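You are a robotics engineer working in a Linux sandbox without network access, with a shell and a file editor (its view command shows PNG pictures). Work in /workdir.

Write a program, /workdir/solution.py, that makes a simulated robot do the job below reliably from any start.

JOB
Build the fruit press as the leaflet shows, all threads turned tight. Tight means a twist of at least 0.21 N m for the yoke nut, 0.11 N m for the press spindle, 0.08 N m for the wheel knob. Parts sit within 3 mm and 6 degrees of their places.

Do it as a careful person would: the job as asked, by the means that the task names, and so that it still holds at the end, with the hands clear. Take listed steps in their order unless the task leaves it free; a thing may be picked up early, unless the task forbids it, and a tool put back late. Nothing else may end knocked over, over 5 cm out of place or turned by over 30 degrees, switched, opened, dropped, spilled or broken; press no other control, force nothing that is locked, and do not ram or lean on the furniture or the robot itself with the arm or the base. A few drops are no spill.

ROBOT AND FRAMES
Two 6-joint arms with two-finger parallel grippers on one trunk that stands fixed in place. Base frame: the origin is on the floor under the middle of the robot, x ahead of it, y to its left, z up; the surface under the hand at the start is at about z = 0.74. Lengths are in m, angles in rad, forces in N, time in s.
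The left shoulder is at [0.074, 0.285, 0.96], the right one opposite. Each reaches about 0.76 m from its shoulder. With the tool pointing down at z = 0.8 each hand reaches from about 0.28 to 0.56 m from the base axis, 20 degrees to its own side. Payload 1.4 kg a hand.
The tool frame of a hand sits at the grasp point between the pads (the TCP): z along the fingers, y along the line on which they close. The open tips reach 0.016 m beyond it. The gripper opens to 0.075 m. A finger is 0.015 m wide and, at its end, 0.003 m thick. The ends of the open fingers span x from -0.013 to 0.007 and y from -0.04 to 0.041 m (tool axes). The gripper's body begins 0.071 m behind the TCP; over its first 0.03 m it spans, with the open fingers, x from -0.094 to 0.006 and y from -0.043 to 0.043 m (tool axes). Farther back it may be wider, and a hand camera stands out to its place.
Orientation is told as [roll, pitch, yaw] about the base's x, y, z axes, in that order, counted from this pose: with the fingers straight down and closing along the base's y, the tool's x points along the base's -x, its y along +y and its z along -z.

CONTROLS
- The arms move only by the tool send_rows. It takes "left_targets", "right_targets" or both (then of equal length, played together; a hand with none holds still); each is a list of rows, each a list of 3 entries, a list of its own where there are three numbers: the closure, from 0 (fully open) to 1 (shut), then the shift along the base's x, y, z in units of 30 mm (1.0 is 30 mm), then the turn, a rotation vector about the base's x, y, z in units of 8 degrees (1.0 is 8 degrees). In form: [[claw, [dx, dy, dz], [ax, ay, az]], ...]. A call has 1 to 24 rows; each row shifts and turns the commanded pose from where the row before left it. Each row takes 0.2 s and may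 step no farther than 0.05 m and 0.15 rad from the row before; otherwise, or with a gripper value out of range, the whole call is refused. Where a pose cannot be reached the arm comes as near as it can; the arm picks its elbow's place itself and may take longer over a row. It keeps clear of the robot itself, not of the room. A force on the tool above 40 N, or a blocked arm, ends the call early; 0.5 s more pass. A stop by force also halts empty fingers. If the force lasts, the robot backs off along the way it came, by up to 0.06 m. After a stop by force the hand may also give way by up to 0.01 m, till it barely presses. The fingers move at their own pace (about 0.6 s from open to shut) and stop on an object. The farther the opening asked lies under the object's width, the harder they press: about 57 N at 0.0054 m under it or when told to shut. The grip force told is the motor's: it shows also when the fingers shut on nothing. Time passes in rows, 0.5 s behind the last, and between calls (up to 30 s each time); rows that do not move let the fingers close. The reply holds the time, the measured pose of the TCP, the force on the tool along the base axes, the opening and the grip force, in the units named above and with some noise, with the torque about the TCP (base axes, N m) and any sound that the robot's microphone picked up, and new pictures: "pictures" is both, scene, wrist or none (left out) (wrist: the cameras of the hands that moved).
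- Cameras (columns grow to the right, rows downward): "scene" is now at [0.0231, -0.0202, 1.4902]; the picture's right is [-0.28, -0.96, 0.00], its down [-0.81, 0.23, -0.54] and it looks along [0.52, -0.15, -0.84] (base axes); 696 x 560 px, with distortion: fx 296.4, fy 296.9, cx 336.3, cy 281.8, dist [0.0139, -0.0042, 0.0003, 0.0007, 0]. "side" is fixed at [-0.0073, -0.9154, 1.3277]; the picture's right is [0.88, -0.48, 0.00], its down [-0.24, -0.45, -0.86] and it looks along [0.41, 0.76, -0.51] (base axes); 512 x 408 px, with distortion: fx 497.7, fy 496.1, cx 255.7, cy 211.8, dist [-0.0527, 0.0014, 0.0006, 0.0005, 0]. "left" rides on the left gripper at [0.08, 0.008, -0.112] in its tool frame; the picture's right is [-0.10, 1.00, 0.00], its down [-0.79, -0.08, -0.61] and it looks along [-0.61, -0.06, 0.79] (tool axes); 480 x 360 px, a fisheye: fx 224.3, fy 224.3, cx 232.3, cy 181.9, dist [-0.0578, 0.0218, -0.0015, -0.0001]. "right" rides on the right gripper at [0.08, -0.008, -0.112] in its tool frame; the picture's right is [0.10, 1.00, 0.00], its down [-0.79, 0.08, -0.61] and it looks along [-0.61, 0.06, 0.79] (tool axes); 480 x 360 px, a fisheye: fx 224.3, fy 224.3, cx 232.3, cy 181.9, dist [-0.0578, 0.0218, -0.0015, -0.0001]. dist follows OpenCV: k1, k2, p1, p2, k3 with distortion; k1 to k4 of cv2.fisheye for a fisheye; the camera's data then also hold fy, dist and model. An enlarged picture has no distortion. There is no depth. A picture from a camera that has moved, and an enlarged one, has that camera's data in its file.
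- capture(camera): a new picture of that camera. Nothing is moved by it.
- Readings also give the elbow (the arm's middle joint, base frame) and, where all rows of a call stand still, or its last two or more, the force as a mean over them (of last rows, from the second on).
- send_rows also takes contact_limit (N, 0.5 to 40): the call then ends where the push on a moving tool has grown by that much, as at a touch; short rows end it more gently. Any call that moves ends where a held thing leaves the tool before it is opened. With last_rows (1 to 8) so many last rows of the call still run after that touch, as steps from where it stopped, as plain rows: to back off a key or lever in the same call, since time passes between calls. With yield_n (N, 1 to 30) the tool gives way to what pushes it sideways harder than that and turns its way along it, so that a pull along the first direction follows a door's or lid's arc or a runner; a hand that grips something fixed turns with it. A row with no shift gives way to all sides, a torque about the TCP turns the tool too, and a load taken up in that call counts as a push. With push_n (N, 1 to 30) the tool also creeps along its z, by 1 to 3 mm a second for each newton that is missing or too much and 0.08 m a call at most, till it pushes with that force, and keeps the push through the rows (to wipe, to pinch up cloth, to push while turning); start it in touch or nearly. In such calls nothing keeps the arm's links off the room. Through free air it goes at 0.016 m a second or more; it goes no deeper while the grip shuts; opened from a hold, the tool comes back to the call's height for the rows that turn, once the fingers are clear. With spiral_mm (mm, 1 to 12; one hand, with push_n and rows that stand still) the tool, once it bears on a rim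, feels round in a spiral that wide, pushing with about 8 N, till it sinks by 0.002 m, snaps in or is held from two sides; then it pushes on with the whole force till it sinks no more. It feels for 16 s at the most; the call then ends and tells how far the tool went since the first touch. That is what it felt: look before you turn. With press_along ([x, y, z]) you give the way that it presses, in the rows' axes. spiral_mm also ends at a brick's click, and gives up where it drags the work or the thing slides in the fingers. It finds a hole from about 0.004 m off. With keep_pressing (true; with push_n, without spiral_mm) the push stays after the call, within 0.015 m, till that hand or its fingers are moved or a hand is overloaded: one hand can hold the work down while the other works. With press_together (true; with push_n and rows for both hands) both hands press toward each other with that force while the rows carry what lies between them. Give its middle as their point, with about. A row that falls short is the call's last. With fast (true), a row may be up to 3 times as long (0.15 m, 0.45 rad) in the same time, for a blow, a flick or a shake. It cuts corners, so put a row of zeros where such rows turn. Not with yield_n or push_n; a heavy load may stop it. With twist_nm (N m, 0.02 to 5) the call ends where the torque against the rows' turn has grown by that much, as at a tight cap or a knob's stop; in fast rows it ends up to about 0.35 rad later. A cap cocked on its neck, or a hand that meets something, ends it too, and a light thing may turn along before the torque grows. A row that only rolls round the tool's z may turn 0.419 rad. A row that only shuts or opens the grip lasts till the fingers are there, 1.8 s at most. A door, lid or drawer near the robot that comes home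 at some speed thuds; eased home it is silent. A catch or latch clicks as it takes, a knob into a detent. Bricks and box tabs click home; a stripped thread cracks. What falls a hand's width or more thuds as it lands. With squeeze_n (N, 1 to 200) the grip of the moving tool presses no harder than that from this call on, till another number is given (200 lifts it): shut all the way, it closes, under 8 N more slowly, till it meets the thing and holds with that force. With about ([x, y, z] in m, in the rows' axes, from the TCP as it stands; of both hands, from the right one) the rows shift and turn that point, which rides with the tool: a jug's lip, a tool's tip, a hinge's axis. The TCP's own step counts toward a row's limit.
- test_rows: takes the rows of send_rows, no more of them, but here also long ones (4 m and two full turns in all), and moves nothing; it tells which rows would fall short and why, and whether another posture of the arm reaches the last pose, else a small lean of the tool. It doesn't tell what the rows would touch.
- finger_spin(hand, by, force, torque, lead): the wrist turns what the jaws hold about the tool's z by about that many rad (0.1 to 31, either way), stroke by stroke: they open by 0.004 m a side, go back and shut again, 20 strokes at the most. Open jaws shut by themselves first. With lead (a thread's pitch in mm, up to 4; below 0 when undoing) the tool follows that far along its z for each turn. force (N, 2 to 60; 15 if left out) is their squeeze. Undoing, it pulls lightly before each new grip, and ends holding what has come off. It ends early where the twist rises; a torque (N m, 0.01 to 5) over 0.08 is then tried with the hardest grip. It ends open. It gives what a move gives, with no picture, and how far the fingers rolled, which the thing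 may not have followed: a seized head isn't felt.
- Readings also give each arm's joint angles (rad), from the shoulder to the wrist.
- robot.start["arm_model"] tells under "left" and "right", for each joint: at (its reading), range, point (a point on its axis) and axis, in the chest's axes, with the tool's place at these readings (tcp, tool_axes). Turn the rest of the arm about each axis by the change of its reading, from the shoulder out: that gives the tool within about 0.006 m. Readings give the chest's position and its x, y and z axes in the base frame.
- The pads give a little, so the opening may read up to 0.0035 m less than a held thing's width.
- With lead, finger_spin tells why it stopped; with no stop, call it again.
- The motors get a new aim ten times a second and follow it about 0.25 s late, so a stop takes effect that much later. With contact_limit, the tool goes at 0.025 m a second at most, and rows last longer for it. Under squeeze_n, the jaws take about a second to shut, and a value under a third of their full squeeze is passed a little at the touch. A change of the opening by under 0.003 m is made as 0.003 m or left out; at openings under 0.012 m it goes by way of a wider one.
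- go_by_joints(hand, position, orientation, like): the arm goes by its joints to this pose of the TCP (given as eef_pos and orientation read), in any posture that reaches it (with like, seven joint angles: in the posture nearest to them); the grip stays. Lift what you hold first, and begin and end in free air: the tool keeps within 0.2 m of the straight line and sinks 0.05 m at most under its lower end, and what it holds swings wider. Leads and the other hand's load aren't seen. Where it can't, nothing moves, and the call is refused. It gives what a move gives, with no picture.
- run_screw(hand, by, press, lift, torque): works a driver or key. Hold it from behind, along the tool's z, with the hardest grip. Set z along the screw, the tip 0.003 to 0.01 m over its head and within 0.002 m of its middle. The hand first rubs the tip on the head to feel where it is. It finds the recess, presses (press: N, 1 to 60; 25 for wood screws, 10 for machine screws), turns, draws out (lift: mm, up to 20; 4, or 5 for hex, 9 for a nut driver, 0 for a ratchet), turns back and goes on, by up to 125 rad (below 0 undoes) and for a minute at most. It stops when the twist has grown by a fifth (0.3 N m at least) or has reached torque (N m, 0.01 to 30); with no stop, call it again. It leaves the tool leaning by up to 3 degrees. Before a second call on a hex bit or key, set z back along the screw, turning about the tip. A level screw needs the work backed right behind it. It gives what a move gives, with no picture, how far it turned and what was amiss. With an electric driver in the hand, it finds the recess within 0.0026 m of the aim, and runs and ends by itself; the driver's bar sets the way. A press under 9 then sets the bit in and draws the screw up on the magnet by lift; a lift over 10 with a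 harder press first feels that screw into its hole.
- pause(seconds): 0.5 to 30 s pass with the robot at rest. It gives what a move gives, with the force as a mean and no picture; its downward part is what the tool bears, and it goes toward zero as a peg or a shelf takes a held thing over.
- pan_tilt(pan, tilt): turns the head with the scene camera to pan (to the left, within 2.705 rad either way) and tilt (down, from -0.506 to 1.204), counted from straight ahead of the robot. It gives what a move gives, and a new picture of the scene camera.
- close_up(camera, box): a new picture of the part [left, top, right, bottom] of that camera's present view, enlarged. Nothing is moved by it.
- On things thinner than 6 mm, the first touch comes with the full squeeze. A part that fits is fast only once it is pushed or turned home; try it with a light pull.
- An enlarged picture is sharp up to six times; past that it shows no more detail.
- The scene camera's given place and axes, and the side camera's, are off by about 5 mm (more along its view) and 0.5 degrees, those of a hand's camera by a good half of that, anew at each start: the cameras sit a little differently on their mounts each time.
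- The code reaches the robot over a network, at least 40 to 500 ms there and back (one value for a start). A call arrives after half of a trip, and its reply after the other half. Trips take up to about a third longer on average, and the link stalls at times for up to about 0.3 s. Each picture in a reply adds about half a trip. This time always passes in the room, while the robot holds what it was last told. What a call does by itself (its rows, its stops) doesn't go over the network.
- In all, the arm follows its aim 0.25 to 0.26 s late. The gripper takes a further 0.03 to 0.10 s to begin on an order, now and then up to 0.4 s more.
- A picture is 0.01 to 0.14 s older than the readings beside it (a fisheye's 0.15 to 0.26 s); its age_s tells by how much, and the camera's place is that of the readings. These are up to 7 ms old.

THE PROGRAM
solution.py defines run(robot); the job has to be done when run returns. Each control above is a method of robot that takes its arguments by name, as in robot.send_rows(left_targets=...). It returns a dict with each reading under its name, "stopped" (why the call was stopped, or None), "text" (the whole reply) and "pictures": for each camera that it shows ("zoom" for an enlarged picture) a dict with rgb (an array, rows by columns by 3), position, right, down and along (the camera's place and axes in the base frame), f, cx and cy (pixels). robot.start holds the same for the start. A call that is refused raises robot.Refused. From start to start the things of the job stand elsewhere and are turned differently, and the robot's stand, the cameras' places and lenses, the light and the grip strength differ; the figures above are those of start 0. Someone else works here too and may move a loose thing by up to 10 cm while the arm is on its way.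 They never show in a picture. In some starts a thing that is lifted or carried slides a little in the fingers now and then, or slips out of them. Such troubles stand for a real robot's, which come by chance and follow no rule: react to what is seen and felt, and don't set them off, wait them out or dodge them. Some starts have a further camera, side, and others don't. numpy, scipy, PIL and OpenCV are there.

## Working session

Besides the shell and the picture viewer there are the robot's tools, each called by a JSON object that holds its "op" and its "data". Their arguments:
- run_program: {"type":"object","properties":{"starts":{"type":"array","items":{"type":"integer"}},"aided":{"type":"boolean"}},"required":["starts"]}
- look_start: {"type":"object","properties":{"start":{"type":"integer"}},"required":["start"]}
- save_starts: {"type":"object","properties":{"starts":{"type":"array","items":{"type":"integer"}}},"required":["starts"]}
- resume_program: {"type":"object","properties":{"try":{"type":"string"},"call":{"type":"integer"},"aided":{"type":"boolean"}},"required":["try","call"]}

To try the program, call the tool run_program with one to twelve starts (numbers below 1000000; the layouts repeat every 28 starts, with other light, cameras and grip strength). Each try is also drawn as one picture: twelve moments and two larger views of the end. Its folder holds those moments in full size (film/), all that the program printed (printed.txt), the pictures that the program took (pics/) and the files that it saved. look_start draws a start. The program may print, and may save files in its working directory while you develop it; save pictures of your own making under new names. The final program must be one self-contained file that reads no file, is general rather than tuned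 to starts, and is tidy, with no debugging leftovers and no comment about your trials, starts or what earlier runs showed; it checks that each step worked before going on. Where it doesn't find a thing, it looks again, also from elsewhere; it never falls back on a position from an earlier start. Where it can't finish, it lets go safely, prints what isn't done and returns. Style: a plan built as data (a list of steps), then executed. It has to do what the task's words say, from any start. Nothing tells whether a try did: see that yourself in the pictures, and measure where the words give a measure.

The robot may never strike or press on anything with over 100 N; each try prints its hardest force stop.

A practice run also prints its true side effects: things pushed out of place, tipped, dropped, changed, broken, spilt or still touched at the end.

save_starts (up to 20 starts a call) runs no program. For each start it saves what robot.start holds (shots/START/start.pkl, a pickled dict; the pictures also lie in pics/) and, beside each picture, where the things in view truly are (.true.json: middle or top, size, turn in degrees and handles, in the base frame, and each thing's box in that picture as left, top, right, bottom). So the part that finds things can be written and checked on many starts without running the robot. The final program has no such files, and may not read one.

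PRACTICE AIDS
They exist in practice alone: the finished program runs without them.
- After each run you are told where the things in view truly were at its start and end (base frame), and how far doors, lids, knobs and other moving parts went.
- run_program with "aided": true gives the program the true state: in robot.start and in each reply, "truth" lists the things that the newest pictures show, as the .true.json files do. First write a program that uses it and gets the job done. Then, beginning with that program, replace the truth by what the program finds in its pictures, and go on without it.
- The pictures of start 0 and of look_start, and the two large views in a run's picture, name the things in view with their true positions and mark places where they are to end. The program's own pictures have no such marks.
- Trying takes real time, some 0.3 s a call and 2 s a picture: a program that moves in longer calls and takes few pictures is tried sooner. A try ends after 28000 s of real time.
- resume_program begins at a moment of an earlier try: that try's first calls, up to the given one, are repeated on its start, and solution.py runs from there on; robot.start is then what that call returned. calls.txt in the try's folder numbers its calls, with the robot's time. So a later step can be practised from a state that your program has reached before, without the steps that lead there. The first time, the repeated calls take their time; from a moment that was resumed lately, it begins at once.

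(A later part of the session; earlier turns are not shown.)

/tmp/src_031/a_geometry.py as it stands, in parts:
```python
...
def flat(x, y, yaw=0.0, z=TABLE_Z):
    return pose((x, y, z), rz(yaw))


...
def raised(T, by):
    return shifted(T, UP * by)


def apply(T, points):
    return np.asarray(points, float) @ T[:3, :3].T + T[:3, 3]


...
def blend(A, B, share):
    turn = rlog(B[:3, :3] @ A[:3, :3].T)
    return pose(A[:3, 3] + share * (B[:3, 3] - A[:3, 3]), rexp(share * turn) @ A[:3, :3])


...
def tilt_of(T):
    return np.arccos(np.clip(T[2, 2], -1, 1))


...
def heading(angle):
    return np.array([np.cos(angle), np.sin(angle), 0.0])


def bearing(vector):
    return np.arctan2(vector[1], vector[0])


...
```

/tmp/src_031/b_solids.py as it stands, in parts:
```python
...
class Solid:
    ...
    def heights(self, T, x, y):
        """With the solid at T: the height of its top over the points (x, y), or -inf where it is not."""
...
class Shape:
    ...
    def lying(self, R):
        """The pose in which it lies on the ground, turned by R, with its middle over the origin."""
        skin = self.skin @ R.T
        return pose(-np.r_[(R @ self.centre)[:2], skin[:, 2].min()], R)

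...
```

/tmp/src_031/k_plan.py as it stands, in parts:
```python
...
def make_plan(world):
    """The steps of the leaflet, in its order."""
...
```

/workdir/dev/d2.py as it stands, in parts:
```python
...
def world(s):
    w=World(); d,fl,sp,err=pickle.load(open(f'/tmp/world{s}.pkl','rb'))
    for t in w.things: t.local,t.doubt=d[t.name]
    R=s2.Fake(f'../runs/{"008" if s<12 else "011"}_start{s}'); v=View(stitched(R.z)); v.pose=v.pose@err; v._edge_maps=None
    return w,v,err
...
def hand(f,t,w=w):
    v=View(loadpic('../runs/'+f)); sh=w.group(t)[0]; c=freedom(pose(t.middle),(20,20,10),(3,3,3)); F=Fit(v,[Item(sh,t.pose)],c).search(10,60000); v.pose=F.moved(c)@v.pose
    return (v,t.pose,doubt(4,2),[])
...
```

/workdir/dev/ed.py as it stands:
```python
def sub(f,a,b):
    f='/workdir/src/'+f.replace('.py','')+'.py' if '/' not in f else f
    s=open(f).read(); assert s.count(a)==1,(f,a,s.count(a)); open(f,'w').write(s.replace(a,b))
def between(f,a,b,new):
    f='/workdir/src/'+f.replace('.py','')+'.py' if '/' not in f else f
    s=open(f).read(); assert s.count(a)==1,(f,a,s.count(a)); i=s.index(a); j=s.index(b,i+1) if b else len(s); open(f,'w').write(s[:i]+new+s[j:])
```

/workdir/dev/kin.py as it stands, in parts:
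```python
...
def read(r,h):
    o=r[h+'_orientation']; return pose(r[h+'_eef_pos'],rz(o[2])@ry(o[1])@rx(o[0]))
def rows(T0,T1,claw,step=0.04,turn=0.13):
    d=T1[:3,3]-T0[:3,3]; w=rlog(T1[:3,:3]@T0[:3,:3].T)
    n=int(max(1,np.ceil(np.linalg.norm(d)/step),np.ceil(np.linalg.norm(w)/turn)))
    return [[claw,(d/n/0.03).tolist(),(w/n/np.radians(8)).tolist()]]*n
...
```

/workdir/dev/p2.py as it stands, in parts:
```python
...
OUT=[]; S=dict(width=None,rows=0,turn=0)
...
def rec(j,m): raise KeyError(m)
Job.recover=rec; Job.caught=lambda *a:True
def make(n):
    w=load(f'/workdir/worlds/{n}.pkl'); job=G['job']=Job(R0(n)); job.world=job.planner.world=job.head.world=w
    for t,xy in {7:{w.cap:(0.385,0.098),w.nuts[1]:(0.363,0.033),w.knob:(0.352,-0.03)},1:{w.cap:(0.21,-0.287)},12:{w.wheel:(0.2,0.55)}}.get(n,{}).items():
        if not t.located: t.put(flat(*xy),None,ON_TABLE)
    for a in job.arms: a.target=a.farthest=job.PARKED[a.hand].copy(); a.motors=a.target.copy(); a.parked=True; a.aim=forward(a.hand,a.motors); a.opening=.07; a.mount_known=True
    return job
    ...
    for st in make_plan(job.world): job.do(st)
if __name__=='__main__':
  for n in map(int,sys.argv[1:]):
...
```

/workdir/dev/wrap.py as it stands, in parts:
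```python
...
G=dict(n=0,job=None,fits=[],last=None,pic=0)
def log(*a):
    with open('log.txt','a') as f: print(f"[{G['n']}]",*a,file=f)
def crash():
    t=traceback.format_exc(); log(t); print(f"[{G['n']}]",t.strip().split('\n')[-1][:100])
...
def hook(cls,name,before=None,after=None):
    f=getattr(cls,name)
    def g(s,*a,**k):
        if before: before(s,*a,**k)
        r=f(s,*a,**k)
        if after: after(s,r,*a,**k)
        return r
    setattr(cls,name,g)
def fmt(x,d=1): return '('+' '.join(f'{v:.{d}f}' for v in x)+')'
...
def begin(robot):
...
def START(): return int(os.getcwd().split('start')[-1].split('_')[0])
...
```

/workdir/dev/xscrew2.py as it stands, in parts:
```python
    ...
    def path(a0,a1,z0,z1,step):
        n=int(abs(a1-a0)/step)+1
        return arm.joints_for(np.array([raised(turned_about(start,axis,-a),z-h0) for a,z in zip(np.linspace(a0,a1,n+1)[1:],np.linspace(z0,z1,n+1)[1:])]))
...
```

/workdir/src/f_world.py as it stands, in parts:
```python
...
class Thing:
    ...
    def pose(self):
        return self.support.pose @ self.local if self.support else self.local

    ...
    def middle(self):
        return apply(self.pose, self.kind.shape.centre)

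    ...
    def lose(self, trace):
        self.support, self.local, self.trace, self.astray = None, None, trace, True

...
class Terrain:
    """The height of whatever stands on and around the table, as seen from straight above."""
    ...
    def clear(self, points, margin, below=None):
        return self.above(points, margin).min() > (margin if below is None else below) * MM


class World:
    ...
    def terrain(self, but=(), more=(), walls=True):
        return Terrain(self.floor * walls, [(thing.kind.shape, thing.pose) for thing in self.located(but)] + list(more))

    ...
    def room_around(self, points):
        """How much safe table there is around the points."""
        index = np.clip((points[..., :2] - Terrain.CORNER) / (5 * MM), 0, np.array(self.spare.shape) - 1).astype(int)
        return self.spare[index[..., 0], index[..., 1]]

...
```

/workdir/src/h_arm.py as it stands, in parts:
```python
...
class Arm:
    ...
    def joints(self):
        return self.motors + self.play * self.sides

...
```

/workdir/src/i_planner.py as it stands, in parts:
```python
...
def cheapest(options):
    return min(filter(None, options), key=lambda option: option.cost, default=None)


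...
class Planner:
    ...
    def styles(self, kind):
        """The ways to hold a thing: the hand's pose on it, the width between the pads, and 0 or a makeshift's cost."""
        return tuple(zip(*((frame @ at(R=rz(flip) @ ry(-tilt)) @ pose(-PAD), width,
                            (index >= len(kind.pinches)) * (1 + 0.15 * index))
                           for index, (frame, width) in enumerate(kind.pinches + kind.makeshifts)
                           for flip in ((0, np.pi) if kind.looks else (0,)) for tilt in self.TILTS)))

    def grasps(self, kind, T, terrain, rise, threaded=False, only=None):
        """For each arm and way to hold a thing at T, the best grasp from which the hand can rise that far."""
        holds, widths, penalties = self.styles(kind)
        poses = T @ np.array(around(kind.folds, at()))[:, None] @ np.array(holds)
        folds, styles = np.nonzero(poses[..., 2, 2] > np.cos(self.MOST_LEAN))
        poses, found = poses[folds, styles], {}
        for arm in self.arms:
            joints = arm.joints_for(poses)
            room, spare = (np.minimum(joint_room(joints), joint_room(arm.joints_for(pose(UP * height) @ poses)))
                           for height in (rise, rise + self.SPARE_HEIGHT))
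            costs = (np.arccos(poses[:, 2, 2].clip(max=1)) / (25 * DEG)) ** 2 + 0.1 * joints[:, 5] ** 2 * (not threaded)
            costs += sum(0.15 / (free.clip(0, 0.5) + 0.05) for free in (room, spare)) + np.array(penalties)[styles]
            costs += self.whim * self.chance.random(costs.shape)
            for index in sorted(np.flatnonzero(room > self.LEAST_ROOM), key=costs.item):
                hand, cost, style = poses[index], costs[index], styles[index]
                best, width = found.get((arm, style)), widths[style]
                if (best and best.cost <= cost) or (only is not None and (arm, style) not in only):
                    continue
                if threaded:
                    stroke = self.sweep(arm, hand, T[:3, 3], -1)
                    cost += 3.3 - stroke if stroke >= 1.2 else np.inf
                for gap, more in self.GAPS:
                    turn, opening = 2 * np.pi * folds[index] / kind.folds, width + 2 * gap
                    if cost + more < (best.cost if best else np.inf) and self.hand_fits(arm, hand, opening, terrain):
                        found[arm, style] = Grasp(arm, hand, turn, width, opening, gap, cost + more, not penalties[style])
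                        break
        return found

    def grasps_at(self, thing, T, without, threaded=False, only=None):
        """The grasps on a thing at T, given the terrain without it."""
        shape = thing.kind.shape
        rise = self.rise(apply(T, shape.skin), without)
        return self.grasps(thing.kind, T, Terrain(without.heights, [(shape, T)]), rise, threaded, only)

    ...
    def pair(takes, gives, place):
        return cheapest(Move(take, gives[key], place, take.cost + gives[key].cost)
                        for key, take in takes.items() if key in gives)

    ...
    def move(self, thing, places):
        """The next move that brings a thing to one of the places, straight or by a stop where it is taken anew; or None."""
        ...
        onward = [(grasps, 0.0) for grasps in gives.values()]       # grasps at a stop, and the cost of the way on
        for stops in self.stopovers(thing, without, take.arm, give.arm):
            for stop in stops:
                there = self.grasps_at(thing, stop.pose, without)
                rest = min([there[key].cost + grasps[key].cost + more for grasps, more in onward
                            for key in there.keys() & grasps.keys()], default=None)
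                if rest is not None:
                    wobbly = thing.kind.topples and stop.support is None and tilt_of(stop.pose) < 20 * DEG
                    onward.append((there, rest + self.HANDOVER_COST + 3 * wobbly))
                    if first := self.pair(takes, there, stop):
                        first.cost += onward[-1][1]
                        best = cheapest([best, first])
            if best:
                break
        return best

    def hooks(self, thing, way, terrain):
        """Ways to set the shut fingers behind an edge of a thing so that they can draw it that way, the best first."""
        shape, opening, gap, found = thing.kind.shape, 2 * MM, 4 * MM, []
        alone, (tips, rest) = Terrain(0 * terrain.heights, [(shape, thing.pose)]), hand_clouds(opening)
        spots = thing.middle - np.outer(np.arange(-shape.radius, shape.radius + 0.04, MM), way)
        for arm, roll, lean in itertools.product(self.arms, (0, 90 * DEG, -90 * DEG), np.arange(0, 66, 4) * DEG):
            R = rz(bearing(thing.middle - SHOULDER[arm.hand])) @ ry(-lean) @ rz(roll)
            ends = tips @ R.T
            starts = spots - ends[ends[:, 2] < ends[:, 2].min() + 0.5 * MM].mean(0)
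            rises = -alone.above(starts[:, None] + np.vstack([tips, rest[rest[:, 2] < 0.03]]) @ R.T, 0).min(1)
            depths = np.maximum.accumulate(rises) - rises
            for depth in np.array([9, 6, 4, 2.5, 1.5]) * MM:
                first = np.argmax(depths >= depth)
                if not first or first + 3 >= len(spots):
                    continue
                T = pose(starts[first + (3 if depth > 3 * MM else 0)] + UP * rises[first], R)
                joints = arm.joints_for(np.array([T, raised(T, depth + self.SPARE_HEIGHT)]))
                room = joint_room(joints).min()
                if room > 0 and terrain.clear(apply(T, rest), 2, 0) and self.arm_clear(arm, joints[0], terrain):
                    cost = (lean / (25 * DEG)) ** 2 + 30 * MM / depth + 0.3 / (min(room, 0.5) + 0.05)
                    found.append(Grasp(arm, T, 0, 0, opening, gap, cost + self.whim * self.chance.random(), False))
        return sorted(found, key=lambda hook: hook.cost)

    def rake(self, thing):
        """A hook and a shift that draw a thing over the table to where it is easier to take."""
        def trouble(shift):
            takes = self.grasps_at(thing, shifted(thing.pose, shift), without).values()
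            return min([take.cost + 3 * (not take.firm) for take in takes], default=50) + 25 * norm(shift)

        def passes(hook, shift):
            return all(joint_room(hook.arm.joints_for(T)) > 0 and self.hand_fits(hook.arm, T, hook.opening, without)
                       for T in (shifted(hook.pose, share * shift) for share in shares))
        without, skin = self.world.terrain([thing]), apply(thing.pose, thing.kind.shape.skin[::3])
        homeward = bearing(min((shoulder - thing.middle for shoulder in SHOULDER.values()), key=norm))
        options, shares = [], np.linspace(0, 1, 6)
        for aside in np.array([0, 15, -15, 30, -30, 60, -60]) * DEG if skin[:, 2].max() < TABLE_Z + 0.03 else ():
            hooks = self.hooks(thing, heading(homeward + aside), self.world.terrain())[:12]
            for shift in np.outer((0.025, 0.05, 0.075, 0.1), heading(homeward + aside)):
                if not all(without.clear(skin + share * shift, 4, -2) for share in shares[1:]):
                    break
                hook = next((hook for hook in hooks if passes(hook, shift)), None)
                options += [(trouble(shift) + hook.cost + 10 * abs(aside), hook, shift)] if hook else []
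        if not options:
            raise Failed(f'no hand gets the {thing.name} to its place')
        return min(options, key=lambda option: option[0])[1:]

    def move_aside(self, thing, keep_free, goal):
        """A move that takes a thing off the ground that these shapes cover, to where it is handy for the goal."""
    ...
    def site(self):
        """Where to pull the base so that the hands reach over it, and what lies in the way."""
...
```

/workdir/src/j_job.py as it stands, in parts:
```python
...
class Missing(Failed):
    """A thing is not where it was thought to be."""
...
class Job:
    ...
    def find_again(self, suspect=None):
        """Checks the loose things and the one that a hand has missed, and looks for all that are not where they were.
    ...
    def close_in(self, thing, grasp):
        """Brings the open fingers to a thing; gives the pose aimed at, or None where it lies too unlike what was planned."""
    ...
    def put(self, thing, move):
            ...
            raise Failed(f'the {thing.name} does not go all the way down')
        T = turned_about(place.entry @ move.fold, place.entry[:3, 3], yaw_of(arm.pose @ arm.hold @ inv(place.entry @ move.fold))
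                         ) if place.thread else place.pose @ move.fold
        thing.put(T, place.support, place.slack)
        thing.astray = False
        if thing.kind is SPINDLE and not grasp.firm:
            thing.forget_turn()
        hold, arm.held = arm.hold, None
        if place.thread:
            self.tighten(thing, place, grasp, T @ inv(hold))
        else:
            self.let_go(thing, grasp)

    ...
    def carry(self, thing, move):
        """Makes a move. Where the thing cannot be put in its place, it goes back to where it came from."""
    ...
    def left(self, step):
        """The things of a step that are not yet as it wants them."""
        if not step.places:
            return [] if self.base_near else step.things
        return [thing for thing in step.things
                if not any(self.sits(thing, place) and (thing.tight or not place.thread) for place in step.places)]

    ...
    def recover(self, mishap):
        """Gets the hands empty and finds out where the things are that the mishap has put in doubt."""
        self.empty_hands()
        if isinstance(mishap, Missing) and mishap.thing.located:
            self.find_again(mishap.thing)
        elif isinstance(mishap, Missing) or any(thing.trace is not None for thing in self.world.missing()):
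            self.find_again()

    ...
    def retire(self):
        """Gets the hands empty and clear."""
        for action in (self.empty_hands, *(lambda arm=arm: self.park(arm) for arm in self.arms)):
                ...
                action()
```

```bash
cd /workdir/dev; export OMP_NUM_THREADS=1 OPENBLAS_NUM_THREADS=1; cat > p3.py <<'E'
# random fallen poses: does the planner get the thing to its place?
from p2 import *
def upto(job,plan,k):
    w=job.world; goal,way=job.planner.site()
    for t in way:
        m=job.planner.move_aside(t,[(BASE.shape,blend(w.base.pose,goal,s)) for s in np.linspace(0,1,7)],goal[:3,3]); t.put(m.place.pose,None,ON_TABLE)
    w.base.put(goal,None,ON_TABLE); job.base_near=True
    for st in plan[1:k]:
        for t,p in zip(st.things,st.places): t.put(p.pose,p.support,p.slack); t.tight=True
def case(n,k,r,seed):
    rng=np.random.default_rng(seed); job=make(n); w=job.world; plan=make_plan(w); upto(job,plan,k); st=plan[k]; t=st.things[0]
    R=t.kind.rests[r]; p0=t.middle; wo=w.terrain([t]); t.lose(p0)
    for _ in range(500):
        T=flat(*(p0[:2]+rng.normal(0,.06,2)),rng.uniform(0,6.3))@t.kind.shape.lying(R)
        if wo.clear(apply(T,t.kind.shape.skin),2,-1) and w.room_around(T[:3,3])>.01: break
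    t.put(T,None,ON_TABLE); st.things=[t]; OUT.clear(); t0=time.time(); d=min(norm(T[:2,3]-s[:2]) for s in SHOULDER.values())
    gap=max([m for m in (2,5,10,20,40) if wo.clear(apply(T,t.kind.shape.skin),m,-1)],default=0)
    try: job.do(st)
    except KeyError as e: e=e.args[0]; OUT.append('FAILED '+str(e)+' @'+'<'.join(f.name for f in traceback.extract_tb(e.__traceback__)[::-1] if f.name!='g')[:30])
    print(n,k,r,seed,f'd{d*1e3:.0f} gap{gap}',' '.join(OUT),f'{time.time()-t0:.0f}s',flush=True)
if __name__=='__main__':
    for n in map(int,sys.argv[1:]):
        for k,r in ((2,0),(2,0),(2,1),(4,0),(5,0),(5,1),(6,0),(7,0),(7,1),(8,0),(10,0),(10,1)):
            G['seed']=G.get('seed',0)+1; case(n,k,r,n*100+G['seed'])
E
(timeout 560 python3 p3.py 0 3 5 > /tmp/a1.txt 2>&1 &  timeout 560 python3 p3.py 2 7 12 > /tmp/a2.txt 2>&1; wait; cat /tmp/a1.txt /tmp/a2.txt | cut -c1-170)
```

```text
0 2 0 1 d294 gap2 FAILED no hand gets the stave 1 to its place @rake<advance<do 4s
0 2 0 2 d337 gap10 r40m> r0 5s
0 2 1 3 d324 gap2 r40 4s
0 4 0 4 d547 gap40 block:r40> block:r20 3s
Traceback (most recent call last):
  File "/workdir/dev/p3.py", line 24, in <module>
    G['seed']=G.get('seed',0)+1; case(n,k,r,n*100+G['seed'])
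                                 ~~~~^^^^^^^^^^^^^^^^^^^^^^^
  File "/workdir/dev/p3.py", line 18, in case
    try: job.do(st)
         ~~~~~~^^^^
  File "/workdir/dev/wrap.py", line 41, in g
    r=f(s,*a,**k)
  File "/workdir/src/j_job.py", line 480, in do
    self.advance(thing, step)
    ~~~~~~~~~~~~^^^^^^^^^^^^^
  File "/workdir/src/j_job.py", line 440, in advance
    self.carry(thing, move)
    ~~~~~~~~~~^^^^^^^^^^^^^
  File "/workdir/dev/wrap.py", line 41, in g
    r=f(s,*a,**k)
  File "/workdir/dev/wrap.py", line 41, in g
    r=f(s,*a,**k)
  File "/workdir/src/j_job.py", line 352, in carry
    hold = self.reach_for(thing, move.take)
  File "/workdir/dev/wrap.py", line 41, in g
    r=f(s,*a,**k)
  File "/workdir/src/j_job.py", line 204, in reach_for
    arm, T = grasp.arm, self.close_in(thing, grasp)
                        ~~~~~~~~~~~~~^^^^^^^^^^^^^^
  File "/workdir/src/j_job.py", line 187, in close_in
    self.sight(arm, thing, np.vstack([apply(thing.pose, thing.kind.shape.skin[::5]), arm.pose[:3, 3]]))
    ~~~~~~~~~~^^^^^^^^^^^^^^^^^^^^^^^^^^^^^^^^^^^^^^^^^^^^^^^^^^^^^^^^^^^^^^^^^^^^^^^^^^^^^^^^^^^^^^^^^
  File "/workdir/src/j_job.py", line 101, in sight
    if not (shows(points, 0.4) or shows(points, 1.5) or (shows(None, 3) and shows(points, 0.4))):
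            ~~~~~^^^^^^^^^^^^^
  File "/workdir/src/j_job.py", line 98, in shows
    self.world.find_side(thing, view)
    ~~~~~~~~~~~~~~~~~~~~^^^^^^^^^^^^^
  File "/workdir/dev/wrap.py", line 41, in g
    r=f(s,*a,**k)
  File "/workdir/src/f_world.py", line 276, in find_side
    shape, screens, items = thing.kind.shape, self.screens(view, [thing]), []
                                              ~~~~~~~~~~~~^^^^^^^^^^^^^^^
  File "/workdir/src/f_world.py", line 206, in screens
    return [*(Item(thing.kind.shape, thing.pose) for thing in self.in_view(view, but)), *view.screens, ROBOT]
                                                              ~~~~~~~~~~~~^^^^^^^^^^^
  File "/workdir/src/f_world.py", line 203, in in_view
    return [thing for thing in self.located(but) if shows(thing)]
                                                    ~~~~~^^^^^^^
  File "/workdir/src/f_world.py", line 200, in shows
    toward = thing.middle - view.pose[:3, 3]
                            ^^^^^^^^^
AttributeError: 'NoneType' object has no attribute 'pose'
2 2 0 201 d354 gap5 r40mg4> r0 6s
2 2 0 202 d295 gap5 r20m> r0 6s
2 2 1 203 d333 gap10 r40 4s
2 4 0 204 d503 gap5 FAILED no hand gets the press block to its place @rake<advance<do 0s
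Traceback (most recent call last):
  File "/workdir/dev/p3.py", line 24, in <module>
    G['seed']=G.get('seed',0)+1; case(n,k,r,n*100+G['seed'])
                                 ~~~~^^^^^^^^^^^^^^^^^^^^^^^
  File "/workdir/dev/p3.py", line 18, in case
    try: job.do(st)
         ~~~~~~^^^^
  File "/workdir/dev/wrap.py", line 41, in g
    r=f(s,*a,**k)
  File "/workdir/src/j_job.py", line 480, in do
    self.advance(thing, step)
    ~~~~~~~~~~~~^^^^^^^^^^^^^
  File "/workdir/src/j_job.py", line 440, in advance
    self.carry(thing, move)
    ~~~~~~~~~~^^^^^^^^^^^^^
  File "/workdir/dev/wrap.py", line 41, in g
    r=f(s,*a,**k)
  File "/workdir/dev/wrap.py", line 41, in g
    r=f(s,*a,**k)
  File "/workdir/src/j_job.py", line 352, in carry
    hold = self.reach_for(thing, move.take)
  File "/workdir/dev/wrap.py", line 41, in g
    r=f(s,*a,**k)
  File "/workdir/src/j_job.py", line 204, in reach_for
    arm, T = grasp.arm, self.close_in(thing, grasp)
                        ~~~~~~~~~~~~~^^^^^^^^^^^^^^
  File "/workdir/src/j_job.py", line 187, in close_in
    self.sight(arm, thing, np.vstack([apply(thing.pose, thing.kind.shape.skin[::5]), arm.pose[:3, 3]]))
    ~~~~~~~~~~^^^^^^^^^^^^^^^^^^^^^^^^^^^^^^^^^^^^^^^^^^^^^^^^^^^^^^^^^^^^^^^^^^^^^^^^^^^^^^^^^^^^^^^^^
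  File "/workdir/src/j_job.py", line 101, in sight
    if not (shows(points, 0.4) or shows(points, 1.5) or (shows(None, 3) and shows(points, 0.4))):
            ~~~~~^^^^^^^^^^^^^
  File "/workdir/src/j_job.py", line 98, in shows
    self.world.find_side(thing, view)
    ~~~~~~~~~~~~~~~~~~~~^^^^^^^^^^^^^
  File "/workdir/dev/wrap.py", line 41, in g
    r=f(s,*a,**k)
  File "/workdir/src/f_world.py", line 276, in find_side
    shape, screens, items = thing.kind.shape, self.screens(view, [thing]), []
                                              ~~~~~~~~~~~~^^^^^^^^^^^^^^^
  File "/workdir/src/f_world.py", line 206, in screens
    return [*(Item(thing.kind.shape, thing.pose) for thing in self.in_view(view, but)), *view.screens, ROBOT]
                                                              ~~~~~~~~~~~~^^^^^^^^^^^
  File "/workdir/src/f_world.py", line 203, in in_view
    return [thing for thing in self.located(but) if shows(thing)]
                                                    ~~~~~^^^^^^^
  File "/workdir/src/f_world.py", line 200, in shows
    toward = thing.middle - view.pose[:3, 3]
                            ^^^^^^^^^
AttributeError: 'NoneType' object has no attribute 'pose'
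```

```bash
cd /workdir/dev; export OMP_NUM_THREADS=1 OPENBLAS_NUM_THREADS=1; sed -i 's/^Job.recover=rec; /Job.recover=rec; World.find_side=lambda *a:None; /' p2.py
(timeout 560 python3 p3.py 0 3 5 > /tmp/a1.txt 2>&1 &  timeout 560 python3 p3.py 2 7 12 > /tmp/a2.txt 2>&1; wait; cat /tmp/a1.txt /tmp/a2.txt | grep -v "^  " | cut -c1-150 | head -80)
```

```text
0 2 0 1 d294 gap2 FAILED no hand gets the stave 1 to its place @rake<advance<do 4s
0 2 0 2 d337 gap10 r40m> r0 6s
0 2 1 3 d324 gap2 r40 4s
0 4 0 4 d547 gap40 block:r40> block:r20 3s
0 5 0 5 d391 gap10 cap:r33 3s
0 5 1 6 d352 gap5 cap:r0m> cap:r40m> cap:r25 12s
0 6 0 7 d400 gap10 yoke:r40m> yoke:r30 6s
0 7 0 8 d490 gap20 nut:l50> nut:r0s3.2 5s
0 7 1 9 d446 gap40 nut:r40m> nut:l40s2.2 8s
0 8 0 10 d410 gap20 spind:r4m> spind:r35m> spind:r20s2.3 6s
0 10 0 11 d240 gap10 SLIDE knob r0 (-49 -12 0) knob:r20g6s2.4 8s
0 10 1 12 d289 gap5 knob:r50mg4> knob:r20s2.4 7s
3 2 0 313 d289 gap5 r40m> r0 6s
3 2 0 314 d306 gap20 r30m> r0 6s
3 2 1 315 d350 gap5 r20 4s
3 4 0 316 d508 gap5 block:r14> block:r50> block:r10 6s
3 5 0 317 d395 gap10 cap:r0> cap:r40 7s
3 5 1 318 d384 gap10 cap:r50mG6> cap:r33 6s
3 6 0 319 d407 gap5 yoke:r50m> yoke:r20 3s
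3 7 0 320 d528 gap20 nut:r15> nut:r40s2.6 7s
3 7 1 321 d412 gap20 nut:r50m> nut:r30g4s2.5 8s
3 8 0 322 d444 gap10 spind:r35m> spind:r10s2.1 4s
3 10 0 323 d550 gap40 knob:r20> knob:r40s2.6 7s
3 10 1 324 d458 gap5 knob:r40m> knob:r30s2.5 7s
5 2 0 525 d250 gap10 r30m> r0 6s
5 2 0 526 d254 gap10 r20mg4> r0 6s
5 2 1 527 d255 gap10 r20 4s
5 4 0 528 d439 gap20 block:r40> block:r10 3s
5 5 0 529 d202 gap40 cap:l18> cap:l40 7s
5 5 1 530 d175 gap40 cap:r40m> cap:l40 8s
5 6 0 531 d320 gap5 SLIDE yoke r0 (-24 8 0) SLIDE yoke r0 (-66 75 0) yoke:r40m> yoke:r0 15s
5 7 0 532 d342 gap20 nut:r18g6> nut:r40s2.8 8s
5 7 1 533 d325 gap40 nut:r50m> nut:r30s2.4 8s
5 8 0 534 d457 gap20 spind:r25m> spind:r10s2.5 4s
5 10 0 535 d455 gap40 knob:r20s2.1 3s
5 10 1 536 d453 gap40 knob:r40m> knob:r40s2.5 7s
2 2 0 201 d354 gap5 r40mg4> r0 5s
2 2 0 202 d295 gap5 r20m> r0 5s
2 2 1 203 d333 gap10 r40 4s
2 4 0 204 d503 gap5 FAILED no hand gets the press block to its place @rake<advance<do 0s
2 5 0 205 d235 gap20 cap:r40 3s
2 5 1 206 d233 gap20 cap:r40m> cap:l40 8s
2 6 0 207 d381 gap10 yoke:r40m> yoke:r10 4s
2 7 0 208 d379 gap40 nut:l40s2.3 3s
2 7 1 209 d340 gap40 nut:l40m> nut:r40s2.8 9s
2 8 0 210 d379 gap10 spind:r15m> spind:r10s2.7 3s
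2 10 0 211 d256 gap20 knob:l15mg6> knob:r40s2.4 9s
2 10 1 212 d176 gap2 knob:r40m> knob:r40g6s2.4 8s
7 2 0 713 d233 gap10 FAILED no hand gets the stave 1 to its place @rake<advance<do 4s
7 2 0 714 d281 gap10 r30m> r0 6s
7 2 1 715 d352 gap10 r40 4s
7 4 0 716 d520 gap40 block:r23> block:r50> block:r10 6s
7 5 0 717 d430 gap20 cap:l40 3s
7 5 1 718 d423 gap40 cap:l50m> cap:l42 6s
7 6 0 719 d514 gap10 SLIDE yoke r12 (-21 -13 0) FAILED no hand gets the yoke to its place @rake<advance<do 11s
7 7 0 720 d245 gap5 nut:r20g4> nut:r40s2.7 8s
7 7 1 721 d269 gap20 nut:r40m> nut:r40s2.7 8s
7 8 0 722 d549 gap10 spind:r35m> spind:r20s2.0 4s
7 10 0 723 d406 gap40 knob:r25g6s2.2 3s
7 10 1 724 d350 gap5 knob:r40m> knob:r40s2.3 7s
12 2 0 1225 d571 gap20 r30mG6> r0 7s
12 2 0 1226 d396 gap20 r40m> r0 7s
12 2 1 1227 d564 gap20 r40 5s
12 4 0 1228 d618 gap40 FAILED no hand gets the press block to its place @rake<advance<do 0s
12 5 0 1229 d307 gap40 cap:l40 3s
12 5 1 1230 d352 gap40 cap:l50m> cap:l40 8s
12 6 0 1231 d541 gap5 yoke:r40m> yoke:l40m> yoke:l10 7s
12 7 0 1232 d216 gap40 nut:l10> nut:l40s2.6 8s
12 7 1 1233 d273 gap40 nut:l50m> nut:l40s2.6 8s
12 8 0 1234 d553 gap20 spind:r44m> spind:l46m> spind:l10s2.4 9s
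12 10 0 1235 d377 gap5 knob:r50> knob:l10s2.9 7s
12 10 1 1236 d363 gap20 knob:l50m> knob:r30s2.4 10s
```

```bash
cd /workdir/dev; export OMP_NUM_THREADS=1 OPENBLAS_NUM_THREADS=1; cat > e_.py <<'E'
from ed import *
sub('i_planner',"costs = (np.arccos(poses[:, 2, 2].clip(max=1)) / (25 * DEG)) ** 2 + 0.1 * joints[:, 5] ** 2 * (not threaded)",
"leans = (np.arccos(poses[:, 2, 2].clip(max=1)) / (25 * DEG)) ** 2\n            costs = 3 * leans if threaded else leans + 0.1 * joints[:, 5] ** 2")
sub('i_planner',"3 * wobbly","12 * wobbly")
sub('j_job',"""        if place.thread:
            self.tighten""","""        if place.thread and tilt_of(grasp.pose) < 25 * DEG:
            self.tighten""")
E
python3 e_.py; cat > q1.py <<'E'
from p3 import *
import p3
rk=Planner.rake; ims=[]
def r(s,t):
    w=s.world; h=w.terrain().heights.astype(float)*.25; c=((t.middle[:2]-Terrain.CORNER)*1e3).astype(int)
    im=cv2.applyColorMap((np.sqrt(h.clip(0,200)/200)*255).astype('uint8'),cv2.COLORMAP_VIRIDIS)[c[0]-200:c[0]+200,c[1]-200:c[1]+200][::-1,::-1]; ims.append(im)
    tk=s.grasps_at(t,t.pose,w.terrain([t])); H,Wd,P=s.styles(t.kind)
    print([(a.hand[0],int(np.degrees(tilt_of(H[k]))),int(Wd[k]*1e3),round(g.gap*1e3)) for (a,k),g in tk.items()])
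    return rk(s,t)
Planner.rake=r
case(0,2,0,1); case(7,2,0,713); case(7,6,0,719)
cv2.imwrite('/workdir/v/a.png',np.hstack(ims))
E
python3 q1.py
```

```text
[]
0 2 0 1 d294 gap2 FAILED no hand gets the stave 1 to its place @rake<r<advance<do 4s
[]
7 2 0 713 d233 gap10 FAILED no hand gets the stave 1 to its place @rake<r<advance<do 4s
[]
[]
7 6 0 719 d514 gap10 SLIDE yoke r12 (-21 -13 0) FAILED no hand gets the yoke to its place @rake<r<advance<do 11s
```

View /workdir/v/a.png

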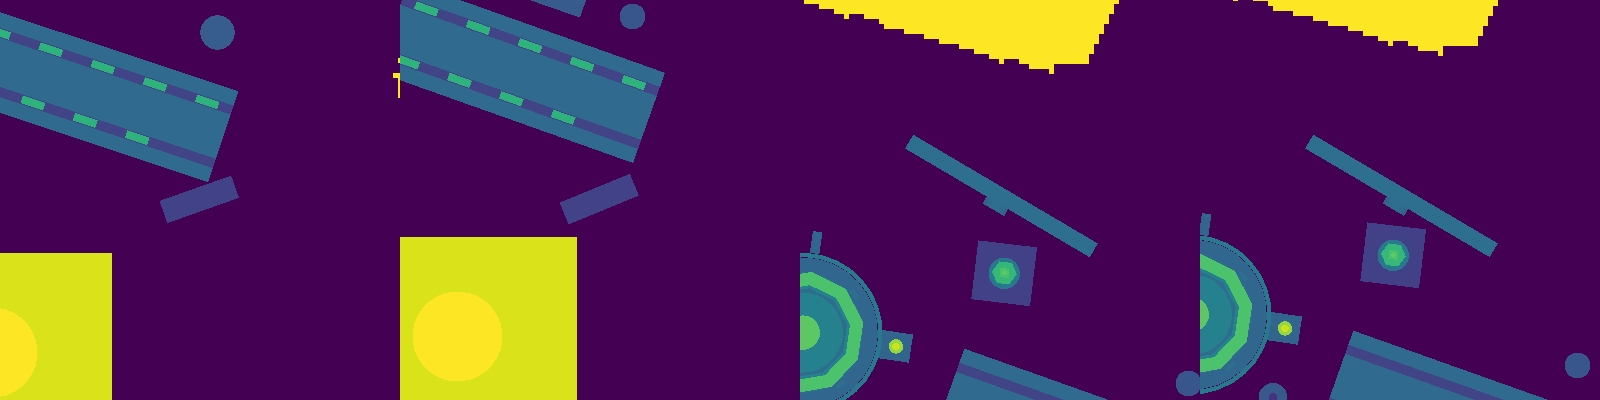

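```bash
cd /workdir/dev; export OMP_NUM_THREADS=1 OPENBLAS_NUM_THREADS=1; cat > e_.py <<'E'
from ed import *
sub('i_planner',"for aside in np.array([0, 15, -15, 30, -30, 60, -60]) * DEG if skin[:, 2].max() < TABLE_Z + 0.03 else ():",
 "for aside in np.r_[15, -15, -150:181:30] * DEG if skin[:, 2].max() < TABLE_Z + 0.03 else ():")
sub('i_planner',"                if not all(without.clear(skin + share * shift, 4, -2) for share in shares[1:]):",
 "                if (self.world.room_around(thing.middle + shift) < min(0.03, self.world.room_around(thing.middle))\n                        or not all(without.clear(skin + share * shift, 2, -2) for share in shares[1:])):")
sub('i_planner',"hook.cost + 10 * abs(aside)","hook.cost + 3 * abs(aside)")
E
python3 e_.py; python3 q1.py; cat > ../solution.py <<'E'
import sys
sys.path.insert(0,'/workdir/dev')
from xscrew2 import *
from drop import *
def lay(job,t,R):
    P=job.planner; wo=job.world.terrain([t]); takes=P.grasps_at(t,t.pose,wo); arm=cheapest(takes.values()).arm
    stops=sorted(P.stops(t,wo,R=R),key=lambda s:abs(norm(s.pose[:2,3]-SHOULDER[arm.hand][:2])-.38)+.2*norm(s.pose[:3,3]-t.middle))[:40]
    job.carry(t,cheapest(P.pair(takes,P.grasps_at(t,s.pose,wo,only=takes),s) for s in stops))
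def upright(job,t):
    P=job.planner
    for _ in range(6):
        try:
            if t.located and tilt_of(t.pose)<.3: return
            if not t.located: raise Missing(t)
            wo=job.world.terrain([t]); goal=min(P.stops(t,wo),key=lambda s:abs(norm(s.pose[:2,3]-SHOULDER['right'][:2])-.4)+.3*norm(s.pose[:3,3]-t.middle))
            m=P.move(t,[goal])
            job.carry(t,m) if m else job.rake(t,*P.rake(t))
        except Failed as e: job.recover(e)
def flips(job,plan):
    w=job.world
    try:
        job.rake(w.hoop,*job.planner.rake(w.hoop))
    except Failed as e: crash(); job.recover(e)
    for t in (w.knob,w.cap,w.nuts[0]):
        try:
            lay(job,t,ANY_WAY_UP[0]); lay(job,t,ANY_WAY_UP[1])
            log('NOTE forget',t.name,fmt(t.middle*1e3)); t.lose(t.middle); job.find_again()
            if t.located:
                g=cheapest(job.planner.grasps_at(t,t.pose,w.terrain([t])).values()); job.close_in(t,g); job.go(g.arm,raised(g.arm.pose,.06),None,False)
            upright(job,t)
        except Failed as e: crash(); job.recover(e)
def drops(job,plan):
    job.do(plan[0]); job.do(plan[1]); rows=[6,7,5,9,12]; seen=set()
    def inject(j,t,m):
        if t.kind is STAVE and t not in seen and m.place.support is j.world.sieve:
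            seen.add(t)
            if len(seen)%2 and rows: G['drop']=rows.pop(0)
    hook(Job,'carry',inject)
    job.do(plan[2])
def run(robot):
    try:
        job,_=begin(robot); plan=make_plan(job.world)
        try:
            if START()==3: flips(job,plan)
            elif START()==2: drops(job,plan)
            else:
                del plan[2:4]
                for step in plan: job.do(step)
        except Exception: crash()
        job.retire(); print([s.text for s in plan if job.left(s)])
    except Exception: crash()
E
(python3 p2.py 12 > /tmp/a1.txt 2>&1 &  python3 p2.py 13 > /tmp/a2.txt 2>&1; wait; cat /tmp/a1.txt /tmp/a2.txt)
cat > q2.py <<'E'
from p2 import *
s=open('/workdir/solution.py').read(); exec(s[s.index('def lay'):s.index('def drops')])
job=make(3); w=job.world
for t in (w.knob,w.cap,w.nuts[0]):
    lay(job,t,ANY_WAY_UP[0]); lay(job,t,ANY_WAY_UP[1]); OUT.append('|'); upright(job,t)
print(OUT)
E
python3 q2.py
```

```text
[]
0 2 0 1 d294 gap2 FAILED no hand gets the stave 1 to its place @rake<r<advance<do 7s
[]
7 2 0 713 d233 gap10 FAILED no hand gets the stave 1 to its place @rake<r<advance<do 7s
[]
7 6 0 719 d514 gap10 SLIDE yoke r8 (3 -100 0) yoke:r30m> yoke:r50m> yoke:r20 16s
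12 cap:l0> nut:l0> pull170l sieve:l0 r10 r0 r10 r10G6 r20 r20 r20 r20 r40 r20> l30 hoop:l0 block:l50 cap:l0 yoke:r30m> yoke:l10 nut:l0s3.2 nut:l10s2.0 spind:r60s2.2 wheel:l20 knob:l10g6s2.8 [1362s 41cpu]
13 cap:r0> nut:l10> knob:r0> pull170r sieve:l20 r0 r0 r10 r10 r0 r0 r10 r10 r10G6 r20 hoop:l50 block:r30 cap:r0 yoke:r10 nut:r0s3.2 SLIDE second nut l60 (-59 -81 0) nut:l50> nut:r20s2.1 spind:r20s2.0 wheel:l40 knob:r10s2.1 [1346s 40cpu]
Traceback (most recent call last):
  File "/workdir/dev/q2.py", line 5, in <module>
    lay(job,t,ANY_WAY_UP[0]); lay(job,t,ANY_WAY_UP[1]); OUT.append('|'); upright(job,t)
    ~~~^^^^^^^^^^^^^^^^^^^^^
  File "<string>", line 4, in lay
  File "/workdir/dev/wrap.py", line 40, in g
    if before: before(s,*a,**k)
               ~~~~~~^^^^^^^^^^
  File "/workdir/dev/p2.py", line 27, in bc
    a=mv.take.arm; OUT.append((th.name.split()[-1][:5]+':' if th.kind is not STAVE else '')+f'{a.hand[0]}{np.degrees(tilt_of(mv.take.pose)):.0f}'+('' if mv.take.firm else 'm')+('' if mv.take.gap>.009 else f'g{mv.take.gap*1e3:.0f}')+('' if mv.give.gap>.009 else f'G{mv.give.gap*1e3:.0f}')+(f's{j.planner.sweep(a,mv.give.pose,mv.place.pose[:3,3],-1):.1f}' if mv.place.thread else '')+('>' if mv.place.support in (None,j.world.rack,j.world.holder) else ''))
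      ^^^^^^^
AttributeError: 'NoneType' object has no attribute 'take'
```

```bash
cd /workdir/dev; export OMP_NUM_THREADS=1 OPENBLAS_NUM_THREADS=1; cat > e_.py <<'E'
from ed import *
sub('i_planner',"""            ends = tips @ R.T
            starts""","""            if lean > 30 * DEG and way @ heading(bearing(SHOULDER[arm.hand] - thing.middle)) < 0.9:
                continue
            ends = tips @ R.T
            starts""")
between('/workdir/solution.py',"def lay(","def upright",'''def lay(job,t,R):
    P=job.planner; wo=job.world.terrain([t]); takes=P.grasps_at(t,t.pose,wo)
    for R1 in (R,np.eye(3) if tilt_of(t.pose)<.3 else ANY_WAY_UP[0]):
        stops=sorted(P.stops(t,wo,R=R1),key=lambda s:abs(norm(s.pose[:2,3]-SHOULDER['right'][:2])-.38)+.3*norm(s.pose[:3,3]-[.3,0,.74]))[:40]
        m=cheapest(P.pair(takes,P.grasps_at(t,s.pose,wo,only=takes),s) for s in stops)
        if m:
            job.carry(t,m)
            return None if R1 is R else lay(job,t,R)
''')
E
python3 e_.py; timeout 300 python3 q2.py; python3 p2.py 13
```

```text
13 cap:r0> nut:l10> knob:r0> pull170r sieve:l20 r0 r0 r10 r10 r0 r0 r10 r10 r10G6 r20 hoop:l50 block:r30 cap:r0 yoke:r10 nut:r0s3.2 SLIDE second nut l64 (-99 11 0) nut:l40s2.2 spind:r20s2.0 wheel:l40 knob:r10s2.1 [1334s 31cpu]
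```

```bash
cd /workdir/dev; export OMP_NUM_THREADS=1 OPENBLAS_NUM_THREADS=1; cat > e_.py <<'E'
from ed import *
between('/workdir/solution.py',"def lay(","def upright",'''def turn_over(job,t):
    P=job.planner
    for _ in range(5):
        if tilt_of(t.pose)>2.8: return
        wo=job.world.terrain([t]); takes=P.grasps_at(t,t.pose,wo); onward=[]; best=None
        for R,n in ((ANY_WAY_UP[1],3),(ANY_WAY_UP[0],24),(np.eye(3),3)):
            for s in sorted(P.stops(t,wo,R=R),key=lambda s:abs(norm(s.pose[:2,3]-SHOULDER['right'][:2])-.38)+.3*norm(s.pose[:3,3]-[.3,0,.74]))[:n]:
                there=P.grasps_at(t,s.pose,wo); rest=0 if n==3 and R[2,2]<0 else min([there[k].cost+g[k].cost+c+3 for g,c in onward for k in there.keys()&g.keys()],default=None)
                if rest is None: continue
                onward.append((there,rest)); m=P.pair(takes,there,s)
                if m: m.cost+=rest; best=cheapest([best,m])
        job.carry(t,best)
''')
sub('/workdir/solution.py',"lay(job,t,ANY_WAY_UP[0]); lay(job,t,ANY_WAY_UP[1])","turn_over(job,t)")
sub('/workdir/dev/q2.py',"lay(job,t,ANY_WAY_UP[0]); lay(job,t,ANY_WAY_UP[1])","turn_over(job,t)")
sub('/workdir/dev/q2.py',"def lay","def turn_over")
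E
python3 e_.py; timeout 300 python3 q2.py
```

```text
['knob:r0>', 'knob:r40>', 'knob:r0>', 'knob:r50m>', '|', 'knob:r40m>', 'knob:l0>', 'knob:r40>', 'cap:r50>', 'cap:r0>', 'cap:r50m>', '|', 'cap:r40m>', 'cap:l50>', 'nut:r40>', 'nut:l50m>', '|', 'nut:l40m>', 'nut:r50>']
```

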